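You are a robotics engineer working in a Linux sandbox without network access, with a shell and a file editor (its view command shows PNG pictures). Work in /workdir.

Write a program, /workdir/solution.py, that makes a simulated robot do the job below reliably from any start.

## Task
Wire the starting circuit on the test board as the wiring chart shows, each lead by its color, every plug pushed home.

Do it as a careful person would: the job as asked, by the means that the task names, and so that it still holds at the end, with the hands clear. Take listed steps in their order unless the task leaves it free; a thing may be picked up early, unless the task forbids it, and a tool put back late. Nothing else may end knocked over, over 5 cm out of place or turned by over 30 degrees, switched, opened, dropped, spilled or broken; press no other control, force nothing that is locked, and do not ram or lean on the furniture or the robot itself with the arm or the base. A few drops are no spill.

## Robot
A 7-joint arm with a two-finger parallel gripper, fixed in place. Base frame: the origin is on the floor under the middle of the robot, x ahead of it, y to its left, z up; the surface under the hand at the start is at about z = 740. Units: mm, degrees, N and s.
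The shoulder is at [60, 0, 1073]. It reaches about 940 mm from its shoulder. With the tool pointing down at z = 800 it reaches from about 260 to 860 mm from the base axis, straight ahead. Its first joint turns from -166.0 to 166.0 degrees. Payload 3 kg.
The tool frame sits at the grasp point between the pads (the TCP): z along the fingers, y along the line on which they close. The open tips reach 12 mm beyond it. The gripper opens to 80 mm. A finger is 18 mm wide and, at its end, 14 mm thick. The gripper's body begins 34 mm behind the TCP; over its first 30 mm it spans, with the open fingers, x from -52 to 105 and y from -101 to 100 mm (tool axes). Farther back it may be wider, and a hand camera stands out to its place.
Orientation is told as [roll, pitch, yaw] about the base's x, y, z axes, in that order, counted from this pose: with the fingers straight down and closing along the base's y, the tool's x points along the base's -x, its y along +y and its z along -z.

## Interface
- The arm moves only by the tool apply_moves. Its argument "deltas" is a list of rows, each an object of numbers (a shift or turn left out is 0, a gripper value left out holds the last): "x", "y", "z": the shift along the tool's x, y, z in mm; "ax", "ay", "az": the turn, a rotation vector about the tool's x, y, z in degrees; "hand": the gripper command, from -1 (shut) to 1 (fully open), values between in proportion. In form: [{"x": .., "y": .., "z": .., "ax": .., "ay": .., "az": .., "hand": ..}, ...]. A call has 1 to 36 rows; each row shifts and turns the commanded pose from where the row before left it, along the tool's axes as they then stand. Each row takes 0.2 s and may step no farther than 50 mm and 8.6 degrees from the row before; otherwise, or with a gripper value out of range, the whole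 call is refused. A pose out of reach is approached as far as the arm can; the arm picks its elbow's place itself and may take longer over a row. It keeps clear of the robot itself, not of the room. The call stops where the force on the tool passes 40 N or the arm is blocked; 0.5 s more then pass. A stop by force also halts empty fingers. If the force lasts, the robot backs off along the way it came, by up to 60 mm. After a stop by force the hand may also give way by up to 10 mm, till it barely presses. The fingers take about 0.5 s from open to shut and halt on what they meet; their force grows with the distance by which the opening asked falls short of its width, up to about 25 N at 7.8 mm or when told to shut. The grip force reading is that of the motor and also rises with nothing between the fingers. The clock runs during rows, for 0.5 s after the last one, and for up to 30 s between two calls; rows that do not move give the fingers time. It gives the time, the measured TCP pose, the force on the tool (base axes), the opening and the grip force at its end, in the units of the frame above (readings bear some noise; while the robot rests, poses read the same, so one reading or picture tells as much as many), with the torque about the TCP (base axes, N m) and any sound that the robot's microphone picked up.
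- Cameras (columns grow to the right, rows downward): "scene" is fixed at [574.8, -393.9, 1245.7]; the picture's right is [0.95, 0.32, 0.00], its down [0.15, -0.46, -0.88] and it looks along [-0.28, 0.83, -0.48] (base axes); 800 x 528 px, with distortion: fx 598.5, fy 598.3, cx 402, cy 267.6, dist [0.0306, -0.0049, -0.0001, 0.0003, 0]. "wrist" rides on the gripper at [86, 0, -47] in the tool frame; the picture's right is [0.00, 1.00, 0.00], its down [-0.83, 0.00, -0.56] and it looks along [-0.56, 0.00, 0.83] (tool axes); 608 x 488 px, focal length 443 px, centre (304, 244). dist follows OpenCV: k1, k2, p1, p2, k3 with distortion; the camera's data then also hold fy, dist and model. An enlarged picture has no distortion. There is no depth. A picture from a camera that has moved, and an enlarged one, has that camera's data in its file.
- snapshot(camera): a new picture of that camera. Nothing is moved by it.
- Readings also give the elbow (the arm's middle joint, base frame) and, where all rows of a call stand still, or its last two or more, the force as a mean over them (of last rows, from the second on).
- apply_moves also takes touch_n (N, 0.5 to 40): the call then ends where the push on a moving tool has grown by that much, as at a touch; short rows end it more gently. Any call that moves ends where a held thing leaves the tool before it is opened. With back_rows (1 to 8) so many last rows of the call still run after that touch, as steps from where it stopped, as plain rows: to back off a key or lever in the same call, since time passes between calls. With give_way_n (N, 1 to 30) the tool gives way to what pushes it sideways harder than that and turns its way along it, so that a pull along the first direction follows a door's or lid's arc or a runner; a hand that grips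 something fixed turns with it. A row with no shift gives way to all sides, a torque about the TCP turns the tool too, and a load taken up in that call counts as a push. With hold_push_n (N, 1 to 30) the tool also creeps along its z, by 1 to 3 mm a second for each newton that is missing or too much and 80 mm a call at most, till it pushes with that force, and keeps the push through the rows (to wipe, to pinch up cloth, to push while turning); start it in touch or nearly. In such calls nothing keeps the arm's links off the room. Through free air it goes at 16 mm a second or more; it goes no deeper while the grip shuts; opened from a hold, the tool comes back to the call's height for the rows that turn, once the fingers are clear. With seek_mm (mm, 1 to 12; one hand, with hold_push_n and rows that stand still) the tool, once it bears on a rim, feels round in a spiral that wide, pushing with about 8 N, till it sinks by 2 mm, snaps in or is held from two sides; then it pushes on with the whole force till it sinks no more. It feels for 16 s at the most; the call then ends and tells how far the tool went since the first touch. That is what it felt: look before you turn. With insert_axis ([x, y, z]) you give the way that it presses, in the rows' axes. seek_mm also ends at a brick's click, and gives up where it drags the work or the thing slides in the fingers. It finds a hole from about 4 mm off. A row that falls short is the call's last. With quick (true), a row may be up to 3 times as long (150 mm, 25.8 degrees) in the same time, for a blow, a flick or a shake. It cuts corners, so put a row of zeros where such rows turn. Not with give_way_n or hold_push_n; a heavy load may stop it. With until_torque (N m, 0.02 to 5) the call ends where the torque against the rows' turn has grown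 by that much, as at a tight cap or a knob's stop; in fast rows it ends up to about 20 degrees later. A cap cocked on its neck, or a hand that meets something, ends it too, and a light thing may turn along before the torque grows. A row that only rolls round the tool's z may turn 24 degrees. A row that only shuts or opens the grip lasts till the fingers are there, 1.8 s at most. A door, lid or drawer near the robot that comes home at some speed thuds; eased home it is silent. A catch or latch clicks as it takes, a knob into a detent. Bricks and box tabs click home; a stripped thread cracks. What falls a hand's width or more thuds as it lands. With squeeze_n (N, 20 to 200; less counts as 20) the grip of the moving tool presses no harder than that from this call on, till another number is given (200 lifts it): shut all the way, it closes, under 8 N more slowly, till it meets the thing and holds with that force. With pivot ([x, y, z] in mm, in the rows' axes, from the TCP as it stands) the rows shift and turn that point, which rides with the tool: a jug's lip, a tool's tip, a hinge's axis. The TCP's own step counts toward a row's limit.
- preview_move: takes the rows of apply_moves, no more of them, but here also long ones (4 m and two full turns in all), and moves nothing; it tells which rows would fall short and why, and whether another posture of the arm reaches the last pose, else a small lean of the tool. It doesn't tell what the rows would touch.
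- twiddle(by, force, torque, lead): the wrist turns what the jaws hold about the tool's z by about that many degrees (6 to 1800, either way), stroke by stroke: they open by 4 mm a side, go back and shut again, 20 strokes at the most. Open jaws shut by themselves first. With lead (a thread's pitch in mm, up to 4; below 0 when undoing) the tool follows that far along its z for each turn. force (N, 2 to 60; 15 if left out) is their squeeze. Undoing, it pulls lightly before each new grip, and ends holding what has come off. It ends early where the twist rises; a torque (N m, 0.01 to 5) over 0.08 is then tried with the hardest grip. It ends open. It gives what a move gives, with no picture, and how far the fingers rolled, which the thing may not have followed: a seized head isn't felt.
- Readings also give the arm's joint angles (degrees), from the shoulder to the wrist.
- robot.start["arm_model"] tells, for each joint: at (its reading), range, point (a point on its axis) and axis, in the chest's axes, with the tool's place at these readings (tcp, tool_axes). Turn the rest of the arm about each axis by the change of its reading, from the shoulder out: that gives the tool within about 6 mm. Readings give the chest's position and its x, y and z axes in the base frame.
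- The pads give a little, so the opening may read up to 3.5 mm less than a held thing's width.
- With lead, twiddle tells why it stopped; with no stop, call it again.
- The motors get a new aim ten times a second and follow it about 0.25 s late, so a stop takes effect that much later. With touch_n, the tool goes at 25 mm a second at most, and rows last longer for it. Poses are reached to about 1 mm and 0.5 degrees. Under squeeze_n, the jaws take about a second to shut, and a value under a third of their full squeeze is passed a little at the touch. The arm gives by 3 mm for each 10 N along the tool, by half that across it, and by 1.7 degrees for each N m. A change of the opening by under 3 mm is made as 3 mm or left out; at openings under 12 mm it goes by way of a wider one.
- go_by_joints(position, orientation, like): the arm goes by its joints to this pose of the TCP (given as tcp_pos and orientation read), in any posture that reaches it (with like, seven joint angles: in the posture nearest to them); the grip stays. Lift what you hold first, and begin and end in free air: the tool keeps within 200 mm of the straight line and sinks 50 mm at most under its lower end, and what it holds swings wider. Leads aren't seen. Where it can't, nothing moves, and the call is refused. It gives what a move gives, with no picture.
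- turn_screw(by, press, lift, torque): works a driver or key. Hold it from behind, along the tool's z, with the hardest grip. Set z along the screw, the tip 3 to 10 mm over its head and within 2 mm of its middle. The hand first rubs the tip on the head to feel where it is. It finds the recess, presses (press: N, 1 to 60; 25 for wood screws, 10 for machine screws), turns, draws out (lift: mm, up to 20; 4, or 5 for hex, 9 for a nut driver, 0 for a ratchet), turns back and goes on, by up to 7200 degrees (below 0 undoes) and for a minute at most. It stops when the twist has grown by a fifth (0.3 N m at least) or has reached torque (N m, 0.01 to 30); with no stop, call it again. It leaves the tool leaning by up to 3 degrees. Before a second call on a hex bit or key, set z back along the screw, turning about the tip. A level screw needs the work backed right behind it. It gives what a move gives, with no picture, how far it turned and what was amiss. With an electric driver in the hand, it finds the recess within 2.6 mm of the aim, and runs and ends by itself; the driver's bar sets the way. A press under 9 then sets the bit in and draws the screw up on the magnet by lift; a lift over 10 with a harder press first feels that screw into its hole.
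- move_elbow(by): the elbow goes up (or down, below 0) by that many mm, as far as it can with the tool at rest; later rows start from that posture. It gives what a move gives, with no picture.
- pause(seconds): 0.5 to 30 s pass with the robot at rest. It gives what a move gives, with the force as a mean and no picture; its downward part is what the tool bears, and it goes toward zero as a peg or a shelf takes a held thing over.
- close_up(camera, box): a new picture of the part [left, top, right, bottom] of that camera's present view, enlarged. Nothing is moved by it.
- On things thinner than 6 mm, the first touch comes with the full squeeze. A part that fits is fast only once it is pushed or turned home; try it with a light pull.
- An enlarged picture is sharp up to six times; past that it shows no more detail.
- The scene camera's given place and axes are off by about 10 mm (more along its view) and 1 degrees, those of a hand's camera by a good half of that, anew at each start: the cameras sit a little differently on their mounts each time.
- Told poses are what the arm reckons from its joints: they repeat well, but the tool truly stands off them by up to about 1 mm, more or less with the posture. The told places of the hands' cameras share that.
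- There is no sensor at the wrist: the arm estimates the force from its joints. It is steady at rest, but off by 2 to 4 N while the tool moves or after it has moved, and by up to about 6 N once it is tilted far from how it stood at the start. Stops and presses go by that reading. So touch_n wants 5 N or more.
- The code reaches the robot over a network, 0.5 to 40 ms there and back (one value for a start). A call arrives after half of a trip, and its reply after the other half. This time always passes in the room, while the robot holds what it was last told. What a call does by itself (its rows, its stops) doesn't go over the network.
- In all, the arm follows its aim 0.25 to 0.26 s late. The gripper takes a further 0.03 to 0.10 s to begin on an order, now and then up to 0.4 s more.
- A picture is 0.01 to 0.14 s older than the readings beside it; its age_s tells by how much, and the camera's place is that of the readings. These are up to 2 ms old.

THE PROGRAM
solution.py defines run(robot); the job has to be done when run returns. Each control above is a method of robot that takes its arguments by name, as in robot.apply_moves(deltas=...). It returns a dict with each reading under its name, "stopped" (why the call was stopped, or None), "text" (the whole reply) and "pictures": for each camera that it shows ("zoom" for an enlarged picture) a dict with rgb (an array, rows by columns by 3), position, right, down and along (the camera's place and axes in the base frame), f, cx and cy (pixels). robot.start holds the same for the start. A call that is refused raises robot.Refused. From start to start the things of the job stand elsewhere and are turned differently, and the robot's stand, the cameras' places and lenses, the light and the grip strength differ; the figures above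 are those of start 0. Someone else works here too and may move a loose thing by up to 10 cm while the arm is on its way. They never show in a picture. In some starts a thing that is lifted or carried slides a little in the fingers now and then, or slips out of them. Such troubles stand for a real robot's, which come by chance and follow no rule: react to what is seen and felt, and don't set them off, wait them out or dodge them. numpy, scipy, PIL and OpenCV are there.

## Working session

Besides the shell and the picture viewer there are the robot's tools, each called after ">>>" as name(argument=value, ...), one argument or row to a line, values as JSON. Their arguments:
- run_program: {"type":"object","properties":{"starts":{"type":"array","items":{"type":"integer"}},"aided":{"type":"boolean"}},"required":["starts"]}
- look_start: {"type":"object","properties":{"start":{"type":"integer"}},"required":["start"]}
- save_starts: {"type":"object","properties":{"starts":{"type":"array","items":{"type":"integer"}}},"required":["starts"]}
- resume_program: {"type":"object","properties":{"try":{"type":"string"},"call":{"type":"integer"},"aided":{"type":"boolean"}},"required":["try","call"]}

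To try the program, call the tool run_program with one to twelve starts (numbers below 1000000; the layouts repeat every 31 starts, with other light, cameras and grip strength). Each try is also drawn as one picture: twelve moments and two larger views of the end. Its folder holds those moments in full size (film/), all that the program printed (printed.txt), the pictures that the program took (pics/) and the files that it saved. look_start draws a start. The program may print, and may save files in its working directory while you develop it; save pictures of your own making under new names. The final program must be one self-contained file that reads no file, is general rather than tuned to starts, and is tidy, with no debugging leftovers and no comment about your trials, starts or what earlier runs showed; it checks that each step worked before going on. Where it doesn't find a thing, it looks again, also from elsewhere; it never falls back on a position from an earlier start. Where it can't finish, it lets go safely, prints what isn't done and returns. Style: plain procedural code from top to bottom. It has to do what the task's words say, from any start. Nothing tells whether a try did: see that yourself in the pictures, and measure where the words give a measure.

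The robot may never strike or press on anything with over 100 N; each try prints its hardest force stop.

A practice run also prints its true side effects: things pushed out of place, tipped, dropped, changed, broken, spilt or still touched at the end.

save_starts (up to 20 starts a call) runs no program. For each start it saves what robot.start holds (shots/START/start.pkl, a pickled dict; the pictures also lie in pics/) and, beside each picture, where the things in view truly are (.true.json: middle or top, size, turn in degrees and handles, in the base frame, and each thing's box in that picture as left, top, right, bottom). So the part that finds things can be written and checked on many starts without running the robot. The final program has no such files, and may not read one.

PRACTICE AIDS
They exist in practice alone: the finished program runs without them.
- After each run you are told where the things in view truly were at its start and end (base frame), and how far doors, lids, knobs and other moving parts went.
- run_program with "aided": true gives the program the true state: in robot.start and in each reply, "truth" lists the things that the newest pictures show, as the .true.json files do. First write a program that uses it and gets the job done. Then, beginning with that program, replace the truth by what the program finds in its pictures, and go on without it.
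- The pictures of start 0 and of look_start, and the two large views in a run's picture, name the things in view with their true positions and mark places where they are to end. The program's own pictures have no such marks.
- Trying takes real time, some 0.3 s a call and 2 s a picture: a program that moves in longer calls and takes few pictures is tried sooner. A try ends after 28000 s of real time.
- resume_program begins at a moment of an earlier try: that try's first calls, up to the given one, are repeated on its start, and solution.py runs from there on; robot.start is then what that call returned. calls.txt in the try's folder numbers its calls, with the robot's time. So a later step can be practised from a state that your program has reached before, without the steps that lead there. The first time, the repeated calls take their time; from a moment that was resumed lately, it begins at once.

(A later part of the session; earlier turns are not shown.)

```bash
cd /workdir && cat src/70_act.py
```

```text
# ---------------------------------------------------------------- taking and laying down

def holding(job):
    return 8.5 < job["reading"]["grip_width"] < 17.5


def settle(job, goal, step=10.0):
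    """Moves to goal and takes out what is left of the arm's error."""
    arrived = move(job, goal, step=step)
    for _ in range(2):
        if arrived and np.linalg.norm(goal[0] - tool_pose(job)[0]) > 0.5:
            arrived = move(job, goal)
    return arrived


def two_views(job, pose, opening):
    """Views from a place beside pose and from pose, where the hand then is; None if it cannot get there."""
    sides = [(pose[0] + side * toward(pose[1] + 90) + 20 * UP, *pose[1:]) for side in (-55, 55)]
    side = max(sides, key=lambda side: min(room_at(job, fixed_solids(job), *side, opening)))
    if not travel(job, side, opening=opening):
        return None
    first = photograph(job)
    return [first, photograph(job)] if move(job, pose) else None


def look_closely(job, colour, plug, pose, opening):
    """Measures a plug from close by; None if it no longer lies there."""
    views = two_views(job, pose, opening)
    if views is None:
        return None
    near = [seen for seen in find_plugs(job, views[1], bench_maps(job, views[1]), colour, plug, 30)
            if np.linalg.norm(seen[:3] - plug[:3]) < 14 and abs(wrap(seen[3] - plug[3])) < 20]
    if not near:
        dbg("take: not seen")  # DBG
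        return None
    score, fitted = fit_plug(views, near[0])
    dbg("   close", score, to_board(job["board"], fitted[:3]), wrap(fitted[3] - job["board"][3]), "rise", fitted[4])  # DBG
    if "truth" in job["robot"].start:  # DBG
        T = min((x for x in job["robot"].snapshot(camera="wrist")["truth"] if "plug" in x["name"]), key=lambda x: np.linalg.norm(x["centre"] - fitted[:3]))  # DBG
        dbg("   true ", (T["centre"] - fitted[:3]) @ spin(fitted[3]), T["centre"][2], T.get("tilt"), T.get("foot_top_z"))  # DBG
    fitted[4] *= abs(fitted[4]) > 3
    resting = job["board"][2] + 6 - 0.21 * min(fitted[4], 0)
    fitted[2] = max(resting, fitted[2] - 1)
    return fitted if score > 0.35 else near[0]


def take(job, colour, plug, grip=PLUGGING):
    """Grips a plug; gives the grasp, or None."""
    found = look_closely(job, colour, plug, look_pose(grasp_of(job, plug, grip)), 26)
    if found is not None:
        grasp = grasp_of(job, found, grip)
        if move(job, raised(grasp, 22)) and move(job, raised(grasp, 5), step=6) and settle(job, grasp, 2.0):
            set_grip(job, 0)
            if holding(job):
                job["loose"][colour] = [old for old in job["loose"][colour] if np.linalg.norm(old[:3] - plug[:3]) > 8]
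                return grasp
        dbg("take: missed", job["reading"]["grip_width"])  # DBG
        set_grip(job, 26)
        shift(job, 40 * UP)
    job["missed"].append((plug[:3], grip))
    return None


def take_cable(job, colour):
    """Grips a lead by a clear stretch of its cable; gives the grip, or None."""
    for (rough, grip), _ in zip(cable_grasps(job, colour), range(4)):
        job["missed"].append((rough[:3], grip))
        views = two_views(job, look_pose(grasp_of(job, rough, grip)), 26)
        score, stretch = fit_cable(job, views, colour, rough) if views else (0.0, None)
        dbg("cable", score, stretch, grip)  # DBG
        if score > 0.4:
            grasp = raised(grasp_of(job, stretch, grip), -4)
            if move(job, raised(grasp, 22), opening=14) and move(job, grasp, step=5) and 1.5 < set_grip(job, 0) < 24:
                return squared(grip)
            set_grip(job, 26)
            shift(job, 40 * UP)
    return None


def put_down(job, place):
    """Lowers the held plug to place, or until it bears, and lets go."""
    if move(job, raised(place, 12), step=15):
        move(job, raised(place, 0.5), step=3, touch_n=8)
    set_grip(job, 24)
    shift(job, 50 * UP, step=15)


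def shift_plug(job, colour, plug, grip, spot):
    """Lays a plug at another spot of the bench."""
    job["tried"].append(spot[:3])
    start, place = take(job, colour, plug, grip), grasp_of(job, spot, squared(grip))
    if start is not None:
        line = to_board(job["board"], np.linspace(start[0], place[0], 30))
        height = 130 if inside(PLATE, line, 45).any() else 35
        move(job, raised(start, height), raised(place, height), step=20)
        put_down(job, place)
        job["loose"][colour].append(spot)


def hang(job):
    """Lifts the held plug till its whole lead hangs clear."""
    position, heading, tilt = tool_state(job)
    swing = swing_of(position, heading, tilt)
    top = np.append(position[:2], job["board"][2] + HANG) - 0.8 * tilt * toward(heading)
    top[:2] *= min(1.0, 620 / np.linalg.norm(top[:2]))
    midway = swung(top - (HANG - 250) * UP, swing, 0.2 * tilt)
    return move(job, (position + 50 * UP, heading, tilt), midway, swung(top, swing, 0), step=25)


def lay_lead(job, hover, lane):
    """Lands the hanging plug in a lane and goes on to above hover.  The hand comes down on its camera side
    of the socket if there is room, so that it pushes a cable that arches over the socket to its other side."""
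    ways = ([headed_like(hover, np.append(hover[0][:2], job["board"][2] + 200) + back * toward(hover[1]), -10),
             headed_like(hover, hover[0] + 45 * UP + back * toward(hover[1]), -30)] for back in (60, 40, 20, 0))
    way = next((way for way in ways if min(min(room_at(job, fixed_solids(job), *goal, 12)) for goal in way) > 8), [])
    dbg("way", [to_board(job["board"], goal[0]).round().tolist() for goal in way])  # DBG
    return carry(job, landing_pose(job, hover, lane)) and move(job, *way, raised(hover, 45), step=15)


def arch(job, grasp, socket, hover, veer):
    """Goals from a grasp to above hover.  The plug rises far out, turned by veer about the socket of its lead,
    so that the cable is lifted rather than dragged under the board's fittings; then it passes high over that socket."""
    anchor = from_board(job["board"], SOCKETS[socket])
    root, out = anchor + 40 * UP, toward(bearing(grasp[0] - anchor) + veer)
    radius, swing = TETHER - 35, swing_of(*grasp)
    far = np.append(anchor[:2], job["board"][2]) + np.clip(np.linalg.norm((grasp[0] - anchor)[:2]), 215, 260) * out
    rising = [swung(far + 70 * UP, swing, 40), swung(far + 190 * UP, swing, 28)]
    span = min(np.linalg.norm((hover[0] - anchor)[:2]), 0.9 * radius)
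    top = np.append(hover[0][:2], root[2] + np.sqrt(radius ** 2 - span ** 2))
    return [raised(grasp, 30), *[goal for goal in rising if min(room_at(job, fixed_solids(job), *goal, 12)) > 4],
            swung(root + (radius + 20) * 0.707 * (out + UP), swing, 15), swung(root + radius * UP, swing, 0),
            headed_like(hover, top, 0)]


def carry_over(job, grasp, socket, hover):
    """Carries a lead's second plug to above hover, and tries to one side and the other if the cable catches.

    Gives the way that it took, or None with the plug back above the grasp.
    """
    for veer in (0, -35, 35):
        way = arch(job, grasp, socket, hover, veer)
        if move(job, *way[:-1], step=22, touch_n=14):
            return way if move(job, way[-1], step=22) else None
        dbg("snag", veer)  # DBG
        dbg_scene(job, "snag")  # DBG
        below = [goal for goal in way[1:-1] if goal[0][2] < tool_pose(job)[0][2] - 10]
        if not holding(job) or not move(job, *below[::-1], way[0], step=22):
            break
    return None


# ---------------------------------------------------------------- plugging in

IN_HAND = [244, 278, 404, 438]  # the part of the wrist picture that shows a held plug


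def push(job, home, rim):
    """Pushes the pin down, and once it is in the hole rocks the plug upright wherever it jams.

    Ends with the load taken off: (snapped, depth reached).
    """
    def depth():
        return home[0][2] + PIN - tool_pose(job)[0][2]

    job["heard"], asked, goal = "", depth(), rim + 4
    side, sides, sway = (tool_pose(job)[0] - home[0]) @ toward(home[1]), [0.5, 3.0, -2.0, 5.0, -4.0, 0.5], 0.0
    for count in range(12):
        done = shift(job, (asked - goal) * UP + sway * toward(home[1]), step=2)
        asked, sway = goal if done else depth(), 0.0
        jammed = asked - depth() > 3
        dbg("   step", (tool_pose(job)[0] - home[0]) @ toward(home[1]), depth(), asked)  # DBG
        on_rim = depth() < rim + (2.3 if count else 0.6)
        if "snap" in job["heard"] or not done or depth() > PIN + 4 or on_rim or jammed and not sides:
            break
        if jammed and count:
            sway = sides.pop(0) - side
            side += sway
        goal = rim + 6 if depth() < rim + 2.3 else depth() + 5.5 + 0.2 * count
    reached = depth()
    dbg("probe", (tool_pose(job)[0] - home[0]) @ spin(tool_state(job)[1]), "asked", asked, job["heard"], job["reading"]["force"])  # DBG
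    shift(job, max(0.0, asked - reached) * UP, step=3)
    return "snap" in job["heard"], reached


def push_further(job):
    """Pushes the held plug down until it stops, takes the load off and gives how far it sank."""
    start, asked, sunk = tool_pose(job)[0][2], 0.0, 0.0
    while asked - sunk < 5.5 and sunk < PIN and shift(job, (asked - sunk - 7.5) * UP, step=1.5):
        asked, sunk = sunk + 7.5, start - tool_pose(job)[0][2]
    shift(job, max(0.0, asked - sunk) * UP, step=3)
    dbg("further", sunk, job["heard"])  # DBG
    return sunk


def wiggle(job, socket):
    """Frees a pin that has wedged in its hole: pushes on it while the hand leans to and fro about it."""
    start = tool_pose(job)[0][2]
    if shift(job, -6.5 * UP, step=2):
        position, axes = tool_pose(job)
        pin = axes.T @ (from_board(job["board"], SOCKETS[socket]) - 5 * UP - position)
        if send(job, [{"ay": turn} for turn in (-2, -2, 0, 2, 2, 2, 2, 0, -2, -2)], pivot=pin.tolist()):
            shift(job, max(0.0, 6.5 - start + tool_pose(job)[0][2]) * UP, step=3)
    dbg("regrip", start - tool_pose(job)[0][2])  # DBG


def push_home(job, socket, heading, hold):
    """Feels for the hole, each miss ruling out the places near it, and pushes the plug in until it snaps."""
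    home, misses = seat_pose(job, socket, heading, hold), []
    along, across = np.meshgrid(np.arange(-12, 9.1, 0.25), np.arange(-3.5, 3.6, 0.25))
    holes = home[0] + along[..., None] * toward(heading) + across[..., None] * toward(heading + 90)
    belief = np.exp(-0.5 * ((along + 0.6 + 0.45 * hold[3]) / 1.6) ** 2)
    belief += 0.2 * np.exp(-0.5 * ((along + 0.9 + 0.2 * hold[3]) / 3.6) ** 2)
    belief *= np.exp(-0.5 * (across / 0.6) ** 2)
    for _ in range(8):
        aim = holes.reshape(-1, 3)[cv2.GaussianBlur(belief, (0, 0), 3.5).argmax()]
        if not settle(job, (aim + (PIN + 2.5) * UP, *home[1:])) or not holding(job):
            return False
        snapped, depth = push(job, home, min(misses, default=0.3 + 0.005 * hold[3] ** 2))
        if not snapped and depth > 7:
            wiggle(job, socket)
        if holding(job) and (snapped or depth > 7):
            push_further(job)
        if snapped or depth > 5:
            return "snap" in job["heard"]
        misses.append(depth)
        miss = np.linalg.norm((holes - tool_pose(job)[0])[..., :2], axis=2)
        belief = cv2.GaussianBlur(belief * (0.03 + ramp(miss, 1.0, 2.0)), (0, 0), 1.0)
        shift(job, max(1.0, depth + 2.5) * UP, step=5)
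    return False


def insert(job, socket, heading):
    """From above a socket, sees how the plug sits in the fingers and pushes it home; else it comes back up."""
    hover = seat_pose(job, socket, heading, NOMINAL_HOLD, HOVER)
    high = fit_hold(photograph(job, IN_HAND))
    dbg("high", *high)  # DBG
    if move(job, hover, step=15) and holding(job):
        low = fit_hold(photograph(job, IN_HAND))
        score, hold = high if high[0] > low[0] + 0.03 and low[0] < 0.94 else low
        dbg("hold", score, hold, "low", *low)  # DBG
        dbg_scene(job, "hover " + socket)  # DBG
        if score > 0.7 and hold[0] > 15.5 and push_home(job, socket, heading, hold):
            job["seated"][socket] = heading
            return True
    if holding(job):
        shift(job, (hover[0][2] - tool_pose(job)[0][2]) * UP, step=6)
    else:
        let_go(job)
    return False


def escapes(job, pose):
    """Ways out of a cable that has caught the hand on its way up from pose, the likeliest first.

    A level pull tells of a loop round the camera, which stays behind if the hand rises away from it;
    a downward pull tells of a cable over the back of the hand, which slides off if the hand leans forward.
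    """
    def at(ahead, aside, up, tilt):
        return swung(pose[0] + spin(pose[1]) @ [ahead, aside, up], swing_of(*pose), tilt)

    away = [[at(10, 0, 55, -48), at(-50, aside, 85, -48)] for aside in (0, 40, -40)]
    leaning = [[at(ahead, aside, 60, 45)] for ahead, aside in ((80, 0), (60, 50), (60, -50))]
    first, second = (away, leaning) if (toward(pose[1]) - UP) @ job["reading"]["force"] < 0 else (leaning, away)
    return first[:2] + second + first[2:]


def let_go(job):
    """Opens and draws the hand back, out from under the cable, before it rises; it feels for a cable that catches."""
    def lift_off(goal):
        height = max(goal[0][2], job["board"][2] + CRUISE + 30)
        top = headed_like(goal, np.append(goal[0][:2], height), max(goal[2], -20))
        return move(job, goal, top, step=12, touch_n=9) or not job["reading"]["stopped"]

    set_grip(job, 23)
    pose, back = tool_state(job), -tool_pose(job)[1][:, 2]
    backed = [(pose[0] + length * back, *pose[1:]) for length in (125, 105, 85, 60, 35)]
    chart = [chart_solid(job["chart"])]
    if lift_off(next((goal for goal in backed[:3] if min(room_at(job, chart, *goal, 23)) > 8), backed[3])):
        return
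    for way in escapes(job, pose):
        dbg("hooked", to_board(job["board"], way[-1][0]), way[-1][2]); dbg_scene(job, "hooked")  # DBG
        move(job, backed[-1], step=6, touch_n=20)
        if move(job, *way, step=6, touch_n=14) and lift_off(way[-1]):
            return
    dbg("stuck"); dbg_scene(job, "stuck")  # DBG
    for _ in range(4):
        if shift(job, (job["board"][2] + HANG - tool_pose(job)[0][2]) * UP, step=5, touch_n=30):
            break


def lay_aside(job, colour, grip, near):
    """Lays the lead in the hand out straight on a free part of the bench."""
    job["loose"][colour] = []
    plan = plan_laying(job, colour, grip, near)
    dbg("aside", grip, plan and (to_board(job["board"], plan[1][:3]).round().tolist(), round(wrap(plan[1][3] - job["board"][3]))))  # DBG
    if plan is None:
        shift(job, (job["board"][2] + 15 - tool_pose(job)[0][2]) * UP, step=5, touch_n=8)
        let_go(job)
        return
    landing, spot = plan
    job["tried"].append(spot[:3])
    job["loose"][colour], place = [spot], grasp_of(job, spot, grip)
    if hang(job) and carry(job, landing):
        move(job, raised(place, 80), step=18)
    put_down(job, raised(place, 2))


def clear_lead(job, colour, plugs):
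    """Takes a loose lead in any way there is room for, and lays it where a plug can be taken for plugging in."""
    plate = [board_solid(job["board"], PLATE)]
    for plug in sorted(plugs, key=lambda plug: -distance_to(plate, plug[None, :3])[0]):
        for grip in usable_grips(job, plug, MOVING, -1.0)[:1]:
            if take(job, colour, plug, grip):
                lay_aside(job, colour, squared(grip), plug[:3])
            return True
    grip = take_cable(job, colour)
    if grip:
        lay_aside(job, colour, grip, tool_pose(job)[0])
    return grip is not None


def seat_first(job, colour, plan):
    """Plugs in the held plug of a lead that is free at its other end, and leaves that end in its lane."""
    socket, heading, lane = plan
    dbg("plan", socket, heading - job["board"][3], lane - job["board"][3])  # DBG
    spot = lane_spot(job, socket, lane, LANE)
    job["loose"][colour], job["lane"] = [spot], lane
    hover = seat_pose(job, socket, heading, NOMINAL_HOLD, HOVER)
    if hang(job) and lay_lead(job, hover, lane) and insert(job, socket, heading):
        let_go(job)
    elif holding(job):
        job["balked"].append((socket, heading))
        lay_aside(job, colour, PLUGGING, spot[:3])


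def seat_second(job, colour, plug, anchor):
    """Plugs in the free plug of a lead whose other plug is seated; if that fails, lays it back."""
    socket = next(name for name in job["circuit"][colour] if name != anchor)
    values = heading_values(job, socket, job["seated"])
    grasp = take(job, colour, plug) if values else None
    if grasp is None:
        return
    # The cable falls away from the hand, and is out of the way in front of the board.
    onward = bearing(np.subtract(SOCKETS[socket], SOCKETS[anchor]))
    behind = 4 * toward(job["board"][3] + 90) + 2 * toward(job["board"][3] + onward)
    heading, job["lane"] = max(values, key=lambda heading: values[heading] + behind @ toward(heading)), None
    dbg("plan", socket, heading - job["board"][3], values[heading])  # DBG
    hover = seat_pose(job, socket, heading, NOMINAL_HOLD, HOVER)
    way = carry_over(job, grasp, anchor, hover)
    if way:
        raise_elbow(job)
        if move(job, raised(hover, 45), step=22) and insert(job, socket, heading):
            let_go(job)
            dbg_scene(job, "done")  # DBG
        elif holding(job):
            job["balked"].append((socket, heading))
            move(job, raised(hover, 45), *way[::-1], step=22)
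    if socket not in job["seated"] and holding(job):
        put_down(job, raised(grasp, 2))
        job["loose"][colour] = [plug]


def unplug(job, socket):
    """Pulls a seated plug out, gripped as it was put in; True if the hand then holds it."""
    seat = seat_pose(job, socket, job["seated"][socket], NOMINAL_HOLD)
    behind = seat[0] - 60 * attitude(*seat[1:])[:, 2], *seat[1:]
    if travel(job, behind, opening=27) and move(job, seat, step=8):
        set_grip(job, 0)
        if holding(job) and shift(job, HOVER * UP, step=4) and holding(job):
            del job["seated"][socket]
            job["popped"] = False
            return True
    let_go(job)
    return False


def start_over(job, colour, socket):
    """Pulls a lead's only seated plug out and lays the lead anew."""
    dbg("unplug", socket)  # DBG
    if unplug(job, socket):
        job["failed"] += [] if job["lane"] is None else [(socket, job["lane"])]
        plan = plan_lead(job, colour)
        if plan:
            seat_first(job, colour, plan)
        else:
            lay_aside(job, colour, PLUGGING, tool_pose(job)[0])


def empty_sockets(job, colour):
    return [name for name in job["circuit"][colour] if name not in job["seated"]]


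def wire(job, colour):
    """Plugs in both ends of a lead, looking afresh before each step; stops early if a plug is heard to pop out."""
    job["tried"], job["missed"], job["lane"], stalled = [], [], None, 0
    for _ in range(12):
        empty = empty_sockets(job, colour)
        if not empty or job["popped"]:
            return
        anchor = next((name for name in job["circuit"][colour] if name not in empty), None)
        goal = from_board(job["board"], SOCKETS[empty[0]])
        seen = survey(job, colour, len(empty))
        seen.sort(key=lambda sight: sight[1] + 0.02 * np.linalg.norm(sight[0][:3] - goal))
        dbg("== wire", colour, empty, [round(way) for _, way in seen], "t", job["reading"]["t"])  # DBG
        ready = [plug for plug, blocked in seen if blocked < 15 and usable_grips(job, plug, [PLUGGING])]
        stalled = stalled + 1 if anchor else 0
        if anchor and ready and stalled < 6:
            seat_second(job, colour, ready[0], anchor)
        elif anchor:
            plan = plan_shift(job, seen[0][0], anchor) if seen and stalled < 4 else None
            dbg("shift", plan and (to_board(job["board"], seen[0][0][:3]).round().tolist(), round(wrap(seen[0][0][3] - job["board"][3])), plan[0], to_board(job["board"], plan[1][:3]).round().tolist(), round(wrap(plan[1][3] - job["board"][3]))))  # DBG
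            if plan:
                shift_plug(job, colour, seen[0][0], *plan)
            else:
                start_over(job, colour, anchor)
                stalled = 0
        elif ready:
            plan = plan_lead(job, colour)
            if plan is None:
                return
            if take(job, colour, ready[0]):
                seat_first(job, colour, plan)
        elif not clear_lead(job, colour, [plug for plug, _ in seen]):
            return
```

```bash
cd /workdir && cat src/10_head.py src/15_dbg.py src/20_geom.py src/30_board.py src/40_arm.py
```

```text
"""Wires the starting circuit on the test board.

The wrist camera measures the board and reads the wiring chart.  Each plug is taken
from the bench with the hand leaning over its cable, turned upright, and pushed into
its socket until it snaps.  At the end every plug is looked at, and pressed or put in
again if it is not home.  Units: mm, degrees, N.

Board frame: origin on the bench under the middle of the board, u along the
board (left to right on the chart), v toward the chart, z up.
The hand's attitude is a heading (where its camera side points) and a tilt
about the closing line (above 0: camera side raised).  A goal or pose of the hand
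is (position, heading, tilt).
"""
from contextlib import suppress

import cv2
import numpy as np
from scipy.optimize import least_squares, linear_sum_assignment
from scipy.spatial.transform import Rotation

# The board: socket mouths, in the order of wiring, and solid parts as (u0, u1, v0, v1, top).
SOCKETS = {
    "BRAKE IN": (91, -45, 43.5), "KEY S": (-91, -45, 43.5),
    "BLADE OUT": (21, -45, 43.5), "SOLENOID COIL": (54, 45, 49.5),
    "BLADE IN": (-21, -45, 43.5), "BRAKE OUT": (133, -45, 43.5),
    "KEY B": (-133, -45, 43.5), "BATTERY +": (-116, 45, 65.5),
    "SOLENOID GND": (96, 45, 49.5), "BATTERY -": (-74, 45, 65.5),
}
PLATE = (-170, 170, -90, 90, 12)
DARK_BLOCKS = [(-142, -47, 23, 70, 64), (36, 115, 25, 68, 48), (-37, 37, -64, -21, 42)]
GREY_BLOCKS = [(-149, -75, -64, -21, 42), (75, 149, -64, -21, 42)]
FITTINGS = [(115, 149, 28, 63, 47), (149, 162, 33, 58, 35), (-122, -102, -93, -64, 38),
            (-13, 13, -86, -64, 40), (103, 121, -85, -64, 36)]
BENCH_Z = 740.0

# The chart's face: its width, and (v, z) of its foot and top in its own frame.
CHART_WIDTH = 420.0
CHART_FACE = ((-96, 0), (55, 263))
# The leads' colours as the chart prints them: the logs of red, green and blue over those of its grey boxes.
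COLOURS = {"white": (0.25, 0.25, 0.25), "black": (-1.0, -1.0, -1.0), "red": (0.25, -0.95, -1.0),
           "green": (-0.8, 0.0, -0.85), "yellow": (0.35, 0.2, -0.9)}

BODY, PIN = 26.0, 14.0  # lengths of a plug's body and pin

LANE = 255.0  # how far from the first socket a lead's free plug is laid
HANG = 440.0  # height of the TCP over the bench at which a lead hangs clear
TETHER = 275.0  # how far a plug may go from the other one once that is seated

LEAN = 49.0  # tilt at which a plug is taken for plugging in
PLUGGING = (0, LEAN)  # a grip is the hand's turn from the pin's heading, and its tilt
MOVING = [(turn + skew, tilt)  # grips for laying a lead elsewhere
          for skew, tilt in ((0, 0), (0, 22), (-18, 0), (18, 0), (0, -20), (0, 36), (-18, 22), (18, 22))
          for turn in (0, 180)]
GRIP_BACK, GRIP_RISE = 6.0, 9.5  # for plugging in, the TCP lies so far behind the body's middle and above it
HOVER = 40.0  # height of a plug's body over its socket before it is put in
CRUISE = 245.0  # height of the TCP over the bench at which the empty hand travels

UP = np.array([0.0, 0.0, 1.0])
TOOL_DOWN = np.diag([-1.0, 1.0, -1.0])

import gzip, pickle, time  # DBG
DBG = {"n": 0, "log": open("log.txt", "w")}  # DBG
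def dbg(*a):  # DBG
    print(*[np.round(x, 2).tolist() if isinstance(x, (np.ndarray, float, np.floating)) else x for x in a], file=DBG["log"], flush=True)  # DBG
def dbg_move(job, rows, options):  # DBG
    r = job["reading"]; p, h, t = tool_state(job)  # DBG
    dbg("   mv t=%.1f n=%d" % (r["t"], len(rows)), np.round(to_board(job["board"], p) if "board" in job else p, 1), "sw %.0f tilt %.0f" % (swing_of(p, h, t), t), "F", r["force"], "w", r["grip_width"], np.round(r["joint angles"]).astype(int).tolist(), r.get("heard", ""), (r["stopped"] or "")[:90])  # DBG
    if job["seated"] and len(rows) > 2: dbg_truth(job)  # DBG
def dbg_truth(job, show=False):  # DBG
    if "truth" not in job["robot"].start: return  # DBG
    T = job["robot"].snapshot(camera="scene")["truth"]  # DBG
    old = DBG.setdefault("z", {})  # DBG
    for x in T:  # DBG
        if "chart" in x["name"]:  # DBG
            if np.linalg.norm(np.subtract(DBG.setdefault("chart", x["centre"]), x["centre"])) > 2: dbg("CHART MOVED", DBG["chart"], x["centre"]); DBG["chart"] = x["centre"]  # DBG
    for name in job["seated"]:  # DBG
        colour = next(c for c in COLOURS if name in job["circuit"][c]); home = from_board(job["board"], SOCKETS[name]); home[2] = 740 + SOCKETS[name][2] + 7.5  # DBG
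        x = min((x for x in T if colour in x["name"] and "plug" in x["name"]), key=lambda x: np.linalg.norm(x["centre"] - home), default=None)  # DBG
        if x is None or np.linalg.norm(x["centre"] - home) > 38:  # DBG
            if show: dbg("TRUE", name, "unseen")  # DBG
            continue  # DBG
        z = (x["centre"][2] + sum(x["foot_top_z"])) / 3 - home[2]  # DBG
        if show: dbg("TRUE", name, z, x["yaw"], x.get("tilt"))  # DBG
        elif abs(z - old.get(name, 0)) > 0.9: dbg("LIFT", name, z); old[name] = z; dbg_scene(job, "lift " + name)  # DBG
def dbg_picture(job, picture):  # DBG
    DBG["n"] += 1  # DBG
    truth = None  # DBG
    gzip.open("v%03d.pkl" % DBG["n"], "wb", 1).write(pickle.dumps(dict(pic={k: v for k, v in picture.items() if k != "rgb"}, reading={k: v for k, v in job["reading"].items() if k != "pictures"}, job={k: v for k, v in job.items() if k in ("board", "mount", "chart", "circuit", "seated", "loose", "grasp", "shoulder", "limits", "map", "top")})))  # DBG
    cv2.imwrite("v%03d.png" % DBG["n"], picture["rgb"][..., ::-1])  # DBG
    dbg("   pic", DBG["n"])  # DBG
def dbg_scene(job, label):  # DBG
    if "scene" not in DBG:  # DBG
        view = make_view(job["robot"].start["pictures"]["scene"])  # DBG
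        px = project(view, from_board(job["board"], [(u, v, z) for u in (-400, 400) for v in (-150, 100) for z in (0, 300)]))  # DBG
        DBG["scene"] = [int(max(0, px[:, 0].min())), int(max(0, px[:, 1].min())), int(min(799, px[:, 0].max())), int(min(527, px[:, 1].max()))]  # DBG
    DBG["s"] = DBG.get("s", 0) + 1  # DBG
    im = job["robot"].close_up(camera="scene", box=DBG["scene"])["pictures"]["zoom"]["rgb"][..., ::-1].copy()  # DBG
    cv2.putText(im, "%d %s" % (DBG["s"], label), (8, 28), 0, 0.9, (255, 255, 0), 2)  # DBG
    cv2.imwrite("s%03d.jpg" % DBG["s"], im)  # DBG
    dbg("   scene", DBG["s"], label)  # DBG

# ---------------------------------------------------------------- geometry and pictures

def toward(angle):
    return np.array([np.cos(np.radians(angle)), np.sin(np.radians(angle)), 0.0])


def bearing(vector):
    return np.degrees(np.arctan2(vector[1], vector[0]))


def wrap(angle, middle=0.0):
    return (angle - middle + 180.0) % 360.0 - 180.0 + middle


def spin(angle):
    return np.column_stack([toward(angle), toward(angle + 90), UP])


def turned(rotation_vector):
    return cv2.Rodrigues(np.radians(np.asarray(rotation_vector, float)))[0]


def attitude(heading, tilt):
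    sin, cos = np.sin(np.radians(tilt)), np.cos(np.radians(tilt))
    x, z = cos * toward(heading) + sin * UP, sin * toward(heading) - cos * UP
    return np.column_stack([x, np.cross(z, x), z])


def from_board(board, points):
    """board is (x, y, z, yaw) of the board frame."""
    return np.asarray(points, float) @ spin(board[3]).T + board[:3]


def to_board(board, points):
    return (np.asarray(points, float) - board[:3]) @ spin(board[3])


def camera_of(picture, mount=np.zeros(6)):
    """Place and axes of a picture's camera, corrected by a shift and a turn of its mount."""
    axes = np.column_stack([picture["right"], picture["down"], picture["along"]])
    return np.asarray(picture["position"]) + axes @ mount[:3], axes @ turned(mount[3:])


def project(view, points):
    """Pixel indices (column, row) of base-frame points; far off the picture if behind it."""
    local = (np.asarray(points, float) - view["eye"]) @ view["axes"]
    x, y = (local[..., k] / np.maximum(local[..., 2], 1.0) for k in (0, 1))
    if "dist" in view:
        k1, k2, p1, p2, k3 = view["dist"]
        rr = np.minimum(x * x + y * y, 2.0)
        gain = 1 + rr * (k1 + rr * (k2 + rr * k3))
        x, y = (x * gain + 2 * p1 * x * y + p2 * (rr + 2 * x * x),
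                y * gain + 2 * p2 * x * y + p1 * (rr + 2 * y * y))
    return np.stack([view["f"] * x + view["cx"], view.get("fy", view["f"]) * y + view["cy"]], -1) - 0.5


def make_view(picture, mount=np.zeros(6)):
    eye, axes = camera_of(picture, mount)
    return dict(picture, eye=eye, axes=axes)


def sample(image, pixels, outside=0.0):
    """The image's values at an array of pixels of any shape."""
    flat = np.clip(pixels, -1e4, 1e4).astype(np.float32).reshape(-1, 2)
    rows = np.resize(flat, (len(flat) // 2048 + 1, 2048, 2))
    values = cv2.remap(image, rows, None, cv2.INTER_LINEAR, borderValue=(outside,) * 4)
    return values.reshape(-1, *image.shape[2:])[:len(flat)].reshape(pixels.shape[:-1] + image.shape[2:])


def level_grid(middle, half, cell):
    """Square grid of level points; columns run along x and rows along y."""
    steps = np.arange(-round(half / cell), round(half / cell) + 1) * cell
    x, y = np.meshgrid(steps, steps)
    return np.stack([x, y, np.zeros_like(x)], -1) + middle


def ramp(value, zero, one):
    return np.clip((value - zero) / (one - zero), 0.0, 1.0)


def log_colours(view):
    return np.log(view["rgb"].astype(np.float32) + 8.0)


def edge_steps(view, image, points, normals, gap):
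    """By how much the image differs between gap inside and gap outside each point of an outline."""
    return sample(image, project(view, points - gap * normals)) - sample(image, project(view, points + gap * normals))


def climb(scores, start, steps, rounds):
    """Pattern search for the top of a function that scores many points at once: (score, point)."""
    moves = np.stack(np.meshgrid(*[[0, -step, step] if step else [0] for step in steps]), -1).reshape(-1, len(steps))
    best, size = np.array(start, float), 1.0
    for _ in range(rounds):
        values = scores(best + size * moves)
        best = best + size * moves[values.argmax()]
        size *= 0.5 if values.argmax() == 0 else 1.0
        if size < 0.05:
            break
    return float(values.max()), best


def climb_best(scores, starts, count, steps, rounds=30):
    """The highest top reached from the count best of the starts."""
    chosen = starts[np.argsort(-scores(starts), kind="stable")[:count]]
    return max((climb(scores, start, steps, rounds) for start in chosen), key=lambda top: top[0])

# ---------------------------------------------------------------- finding the board

def box_points(box, inset, pitch):
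    u, v = np.meshgrid(np.arange(box[0] + inset, box[1] - inset + 1, pitch),
                       np.arange(box[2] + inset, box[3] - inset + 1, pitch))
    return np.column_stack([u.ravel(), v.ravel(), np.full(u.size, box[4])]).astype(float)


def inside(box, points, margin=0.0):
    return ((points[..., 0] > box[0] - margin) & (points[..., 0] < box[1] + margin)
            & (points[..., 1] > box[2] - margin) & (points[..., 1] < box[3] + margin))


def search_board(view):
    """Best match of the board's pattern of dark blocks, pale plate and wood: (score, board)."""
    logs = cv2.GaussianBlur(log_colours(view), (0, 0), 1.0)
    warmth, light = logs[..., 0] - logs[..., 2], logs.mean(2)
    wooden = warmth > np.percentile(warmth, 55)
    grey = ramp(warmth - np.median(warmth[wooden]), -0.25, -0.45)
    light = light - np.median(light[wooden])
    plate = box_points(PLATE, 6, 8)
    for box in DARK_BLOCKS + GREY_BLOCKS + FITTINGS:
        plate = plate[~inside(box, plate, 10)]
    rim = box_points((-195, 195, -115, 115, 6), 0, 10)
    groups = [(box_points(box, 5, 6), grey * ramp(light, -0.1, -0.35), 0.12) for box in DARK_BLOCKS]
    groups += [(box_points(box, 5, 6), grey * ramp(light, 0.45, 0.25), 0.08) for box in GREY_BLOCKS]
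    groups += [(plate, grey * ramp(light, -0.05, 0.15), 0.26), (rim[~inside(PLATE, rim, 8)], 1 - grey, 0.22)]
    cell, reach = 5.0, 48
    grid = level_grid(BENCH_Z * UP, 1000, cell)
    maps = [sample(image.astype(np.float32), project(view, grid + points[0, 2] * UP)) for points, image, _ in groups]
    facing, distance = bearing(np.moveaxis(grid, 2, 0)) - 90, np.hypot(grid[..., 0], grid[..., 1])
    in_reach = (distance > 300) & (distance < 800) & (maps[0] + maps[-1] + maps[-2] > 0)
    best = (0.0, None)
    for yaw in range(-180, 180, 3):
        allowed = (np.abs(wrap(facing - yaw)) < 60) & in_reach
        if not allowed.any():
            continue
        total = 0.0
        for (points, _, weight), image in zip(groups, maps):
            kernel = np.zeros((2 * reach + 1, 2 * reach + 1), np.float32)
            cells = np.rint(points @ spin(yaw).T / cell).astype(int) + reach
            np.add.at(kernel, (cells[:, 1], cells[:, 0]), weight / len(points))
            total = total + cv2.filter2D(image, -1, kernel, borderType=cv2.BORDER_CONSTANT)
        top = np.unravel_index(np.argmax(total * allowed), total.shape)
        if total[top] > best[0]:
            best = (float(total[top]), np.append(grid[top], yaw))
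    return best


# ---------------------------------------------------------------- the arm and its clearance

def swing_of(position, heading, tilt):
    """Heading counted from the way back to the robot, in the turn that the wrist allows."""
    return wrap(heading - bearing(position) - 180.0, 45.0 - 0.9 * tilt)


def swung(position, swing, tilt):
    """The goal with that swing, as far as the last joint allows it."""
    return position, bearing(position) + 180 + np.clip(swing, -104 - 1.35 * tilt, 198 - 0.8 * tilt), tilt


def headed_like(goal, position, tilt):
    """The goal at position with the heading of another, as far as the last joint allows it."""
    return swung(position, swing_of(*goal) + wrap(bearing(goal[0]) - bearing(position)), tilt)


def angle_about(axis, start, end):
    return np.degrees(np.arctan2(np.cross(start, end) @ axis, start @ end))


def posture(job, position, heading, tilt):
    """The elbow-up posture for a pose: joint angles, their margin to limits and a straight wrist, and the forearm."""
    x, _, z = attitude(heading, tilt).T
    out, leaning = toward(bearing(position - job["shoulder"])), abs(tilt) > 20
    forearm = out - UP
    for _ in range(6):
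        offset = forearm if leaning else out
        offset = offset - (offset @ z) * z
        offset /= np.linalg.norm(offset)
        wrist = position - 207 * z - 88 * offset - job["shoulder"]
        reach, out = np.linalg.norm(wrist), toward(bearing(wrist))
        if reach > 715:
            return np.zeros(7), -1.0, np.array([position, position])
        upper = np.arccos(wrist[2] / reach) - np.arccos((326.6 ** 2 + reach ** 2 - 392.8 ** 2) / (2 * 326.6 * reach))
        elbow = 326.6 * (np.sin(upper) * out + np.cos(upper) * UP)
        lower = np.degrees(np.arctan2((wrist - elbow) @ out, (wrist - elbow)[2])) + 12.1
        forearm = np.sin(np.radians(lower)) * out + np.cos(np.radians(lower)) * UP
    lean = np.degrees(upper) - 14.6
    hinge = np.cross(offset, z)
    joints = np.array([bearing(out), lean, 0, lower - lean, angle_about(forearm, np.cross(UP, out), hinge),
                       angle_about(hinge, forearm, z), wrap(angle_about(z, -offset, x), -45)])
    low, high = job["limits"].T
    margin = min((joints - low).min(), (high - joints).min(), joints[3] - 25, 2 * (joints[5] - 10) if leaning else 90)
    return joints, margin, np.linspace(wrist, elbow, 8) + job["shoulder"]


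def prism(outline, y0, y1, pitch=7.0):
    """Points on a solid of the hand: an outline in the tool's x-z plane, drawn along y."""
    outline = np.array(outline, float)
    edge = np.vstack([np.linspace(a, b, int(np.linalg.norm(b - a) / pitch) + 1, endpoint=False)
                      for a, b in zip(outline, np.roll(outline, -1, 0))])
    return np.array([(x, y, z) for y in np.linspace(y0, y1, int((y1 - y0) / pitch) + 2) for x, z in edge])


HAND = np.vstack([
    prism([(-20, -34), (20, -34), (30, -100), (-30, -100)], -102, 102),
    prism([(-52, -46), (-30, -46), (-30, -86), (-52, -86)], -18, 18),
    prism([(96, -50), (115, -75), (92, -90), (74, -65)], -15, 15),
    prism([(80, -72), (88, -84), (30, -108), (28, -94)], -7, 7),
    prism([(-36, -100), (36, -100), (36, -168), (-36, -168)], -94, 105, 12),
    prism([(-48, -108), (48, -108), (50, -285), (-50, -285)], -45, 45, 14)])


def finger_points(opening):
    inner = opening / 2
    finger = np.vstack([prism([(-9, 12), (9, 12), (9, -8), (-9, -8)], inner, inner + 14, 4),
                        prism([(-10, -22), (10, -22), (10, -34), (-10, -34)], inner + 13, inner + 27, 5)])
    return np.vstack([finger, finger * [1, -1, 1]])


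def board_solid(board, box):
    """A box of the board frame as a solid: (middle, axes, half sizes)."""
    middle = from_board(board, [(box[0] + box[1]) / 2, (box[2] + box[3]) / 2, box[4] / 2])
    return middle, spin(board[3]), np.array([box[1] - box[0], box[3] - box[2], box[4]]) / 2


def chart_solid(chart):
    foot, top = np.array(CHART_FACE, float)
    slope = np.append(0.0, top - foot) / np.linalg.norm(top - foot)
    axes = spin(chart[3]) @ np.column_stack([[1, 0, 0], np.cross(slope, [1, 0, 0]), slope])
    middle = from_board(chart, np.append(0.0, (foot + top) / 2)) + 10 * axes[:, 1]
    return middle, axes, np.array([CHART_WIDTH / 2 + 8, 18, np.linalg.norm(top - foot) / 2 + 8])


def distance_to(solids, points):
    """Distance of each point from the nearest solid, below 0 inside one."""
    nearest = np.full(len(points), np.inf)
    for middle, axes, half in solids:
        over = np.abs((points - middle) @ axes) - half
        nearest = np.minimum(nearest, np.linalg.norm(np.maximum(over, 0), axis=1) + np.minimum(over.max(1), 0))
    return nearest


def fixed_solids(job):
    boxes = [PLATE] + DARK_BLOCKS + GREY_BLOCKS + FITTINGS
    for u, v, z in (SOCKETS[name] for name in job["seated"]):
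        boxes.append((u - 7, u + 7, v - 7, v + 7, z + 26))
        boxes.append((u - 3, u + 3, v - 3, v + 3, z + 38))
    return [board_solid(job["board"], box) for box in boxes] + [chart_solid(job["chart"])]


def room_at(job, solids, position, heading, tilt, opening):
    """Clearance of the fingers, clearance of the hand and arm, and the joints' margin at a pose."""
    axes = attitude(heading, tilt)
    _, margin, forearm = posture(job, position, heading, tilt)
    links = min(distance_to(solids, forearm).min(), forearm[:, 2].min() - job["board"][2]) - 80
    hand = distance_to(solids, HAND @ axes.T + position).min()
    return distance_to(solids, finger_points(opening) @ axes.T + position).min(), min(hand, links), margin


# ---------------------------------------------------------------- moving

def tool_pose(job):
    reading = job["reading"]
    return (np.array(reading["tcp_pos"], float),
            Rotation.from_euler("xyz", reading["orientation"], degrees=True).as_matrix() @ TOOL_DOWN)


def tool_state(job):
    """The present position, heading and tilt."""
    position, axes = tool_pose(job)
    return position, bearing(axes[:, 1]) + 90, np.degrees(np.arctan2(axes[2, 0], -axes[2, 2]))


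def rows_through(position, axes, poses):
    rows = []
    for next_position, next_axes in poses:
        turn = Rotation.from_matrix(axes.T @ next_axes).as_rotvec(degrees=True)
        count = int(np.linalg.norm(turn) / 8.4) + 1
        for _ in range(count):
            step = axes.T @ (next_position - position) / count
            rows.append(dict(zip(("x", "y", "z", "ax", "ay", "az"), map(float, [*step, *turn / count]))))
            axes = axes @ turned(turn / count)
        position = next_position
    return rows


def path_through(state, goals, step):
    """States, a row apart, from state through the goals; the heading keeps within the last joint's turn."""
    path = []
    for goal in goals:
        start = np.array([*state[0], swing_of(*state), state[2]])
        change = np.array([*goal[0], swing_of(*goal), goal[2]]) - start
        sweep = abs(change[3] + wrap(bearing(goal[0]) - bearing(state[0])))
        count = int(max(np.linalg.norm(change[:3]) / step, np.hypot(sweep, change[4]) / min(step / 2, 6.5))) + 1
        for point in start + np.outer(np.arange(1, count + 1) / count, change):
            path.append((point[:3], bearing(point) + 180 + point[3], point[4]))
        state = goal
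    return path


def send(job, rows, **options):
    """Runs rows and notes what was heard; True if all of them ran."""
    for first in range(0, len(rows), 36):
        try:
            job["reading"] = job["robot"].apply_moves(deltas=rows[first:first + 36], **options)
        except job["robot"].Refused:
            dbg("REFUSED", rows[first:first + 36])  # DBG
            return False
        job["heard"] += " " + str(job["reading"].get("heard", ""))
        job["popped"] |= "pop" in str(job["reading"].get("heard", ""))
        dbg_move(job, rows[first:first + 36], options)  # DBG
        if job["reading"]["stopped"]:
            return False
    return True


def rows_to(job, goals, step=35.0):
    path = path_through(tool_state(job), goals, step)
    return rows_through(*tool_pose(job), [(p, attitude(heading, tilt)) for p, heading, tilt in path])


def move(job, *goals, step=35.0, opening=None, **options):
    """Moves through goals, each (position, heading, tilt); True on arrival."""
    rows = rows_to(job, goals, step)
    if opening is not None:
        rows[0]["hand"] = opening / 40.0 - 1.0
    return send(job, rows, **options) and np.linalg.norm(tool_pose(job)[0] - goals[-1][0]) < 8


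def shift(job, vector, step=35.0, **options):
    """Shifts the commanded pose, whatever load the tool bears."""
    count = int(np.linalg.norm(vector) / step) + 1
    row = dict(zip("xyz", map(float, tool_pose(job)[1].T @ vector / count)))
    return send(job, [row] * count, **options)


def set_grip(job, opening):
    """Sets the opening, again if a stop by force has halted the fingers."""
    for _ in range(2):
        if send(job, [{"hand": opening / 40.0 - 1.0}]):
            break
    return job["reading"]["grip_width"]


def raise_elbow(job):
    if abs(job["reading"]["joint angles"][2]) > 15:
        with suppress(job["robot"].Refused):
            job["reading"] = job["robot"].move_elbow(by=300)
        dbg_move(job, [], {})  # DBG


def rise(job, goal):
    """Moves up to goal; where the arm is too folded or too stretched for that, it makes room as well."""
    outward = toward(bearing(goal[0])) * (100 if np.linalg.norm(goal[0][:2]) < 550 else -60)
    return move(job, goal, step=25) or move(job, headed_like(goal, goal[0] + outward, 0.0), step=25)


def travel(job, goal, opening=None):
    """Takes the empty hand to goal: up, across above the leads and the chart, and down."""
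    position, heading, tilt = tool_state(job)
    if np.linalg.norm((goal[0] - position)[:2]) < 25 and max(abs(wrap(goal[1] - heading)), abs(goal[2] - tilt)) < 15:
        return move(job, goal, opening=opening)
    height = BENCH_Z + (CRUISE if "chart" in job else 340)
    while True:
        start = (np.append(position[:2], max(position[2], height)), heading, tilt)
        end = (np.append(goal[0][:2], max(goal[0][2], height)), *goal[1:])
        if height >= BENCH_Z + 340 or all(
                distance_to([chart_solid(job["chart"])], HAND @ attitude(h, t).T + p).min() > 25
                for p, h, t in path_through(start, [end], 35.0)):
            break
        height += 40
    risen = rise(job, start)
    raise_elbow(job)
    if not risen or abs(job["reading"]["joint angles"][2]) > 35:
        reset_posture(job, end)
    if not move(job, end, opening=opening) and not reset_posture(job, end):
        return False
    return move(job, goal)


def reset_posture(job, goal):
    """Goes by the joints to the elbow-up posture of a pose high over the bench."""
    position = np.append(goal[0][:2], max(goal[0][2], BENCH_Z + 380))
    shift(job, UP * max(0.0, BENCH_Z + 380 - tool_pose(job)[0][2]))
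    angles = Rotation.from_matrix(attitude(*goal[1:]) @ TOOL_DOWN).as_euler("xyz", degrees=True)
    try:
        job["reading"] = job["robot"].go_by_joints(position=position.tolist(), orientation=angles.tolist(),
                                                   like=posture(job, position, *goal[1:])[0].tolist())
    except job["robot"].Refused:
        return False
    return not job["reading"]["stopped"] and move(job, goal)


def carry(job, goal):
    """Takes a hanging lead to goal in stages, with the elbow kept up."""
    for stage in path_through(tool_state(job), [goal], 22)[13:-5:14] + [goal]:
        if not move(job, stage, step=22):
            return False
        raise_elbow(job)
    if abs(job["reading"]["joint angles"][2]) > 70 and not reset_posture(job, goal):
        return False
    job["reading"] = job["robot"].pause(seconds=1.5)
    return True


def photograph(job, box=None, steady=False):
    """A view of the wrist camera, enlarged if a box is given."""
    if not steady:
        job["reading"] = job["robot"].pause(seconds=0.5)
    if box is None:
        picture = job["robot"].snapshot(camera="wrist")["pictures"]["wrist"]
    else:
        picture = job["robot"].close_up(camera="wrist", box=[int(edge) for edge in box])["pictures"]["zoom"]
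    dbg_picture(job, picture)  # DBG
    return make_view(dict(picture, tool=tool_pose(job), opening=job["reading"]["grip_width"]), job["mount"])


def viewpoint(job, target, distance, swing=0.0, tilt=34.0):
    """The goal at which the wrist camera looks at target from that distance."""
    heading = bearing(target) + 180 + swing
    return target - attitude(heading, tilt) @ (job["eye"] + distance * job["gaze"]), heading, tilt


def look_down(job, target, distance):
    """A view of target from above and from the robot's side of the bench, or None."""
    swing = wrap(job["board"][3] + 90 - bearing(target))
    for tilt in (30, 15, 0, -15):
        goal = viewpoint(job, target, distance, swing, tilt)
        if posture(job, *goal)[1] > 15 and travel(job, goal, opening=80):
            return photograph(job)
    return None
```

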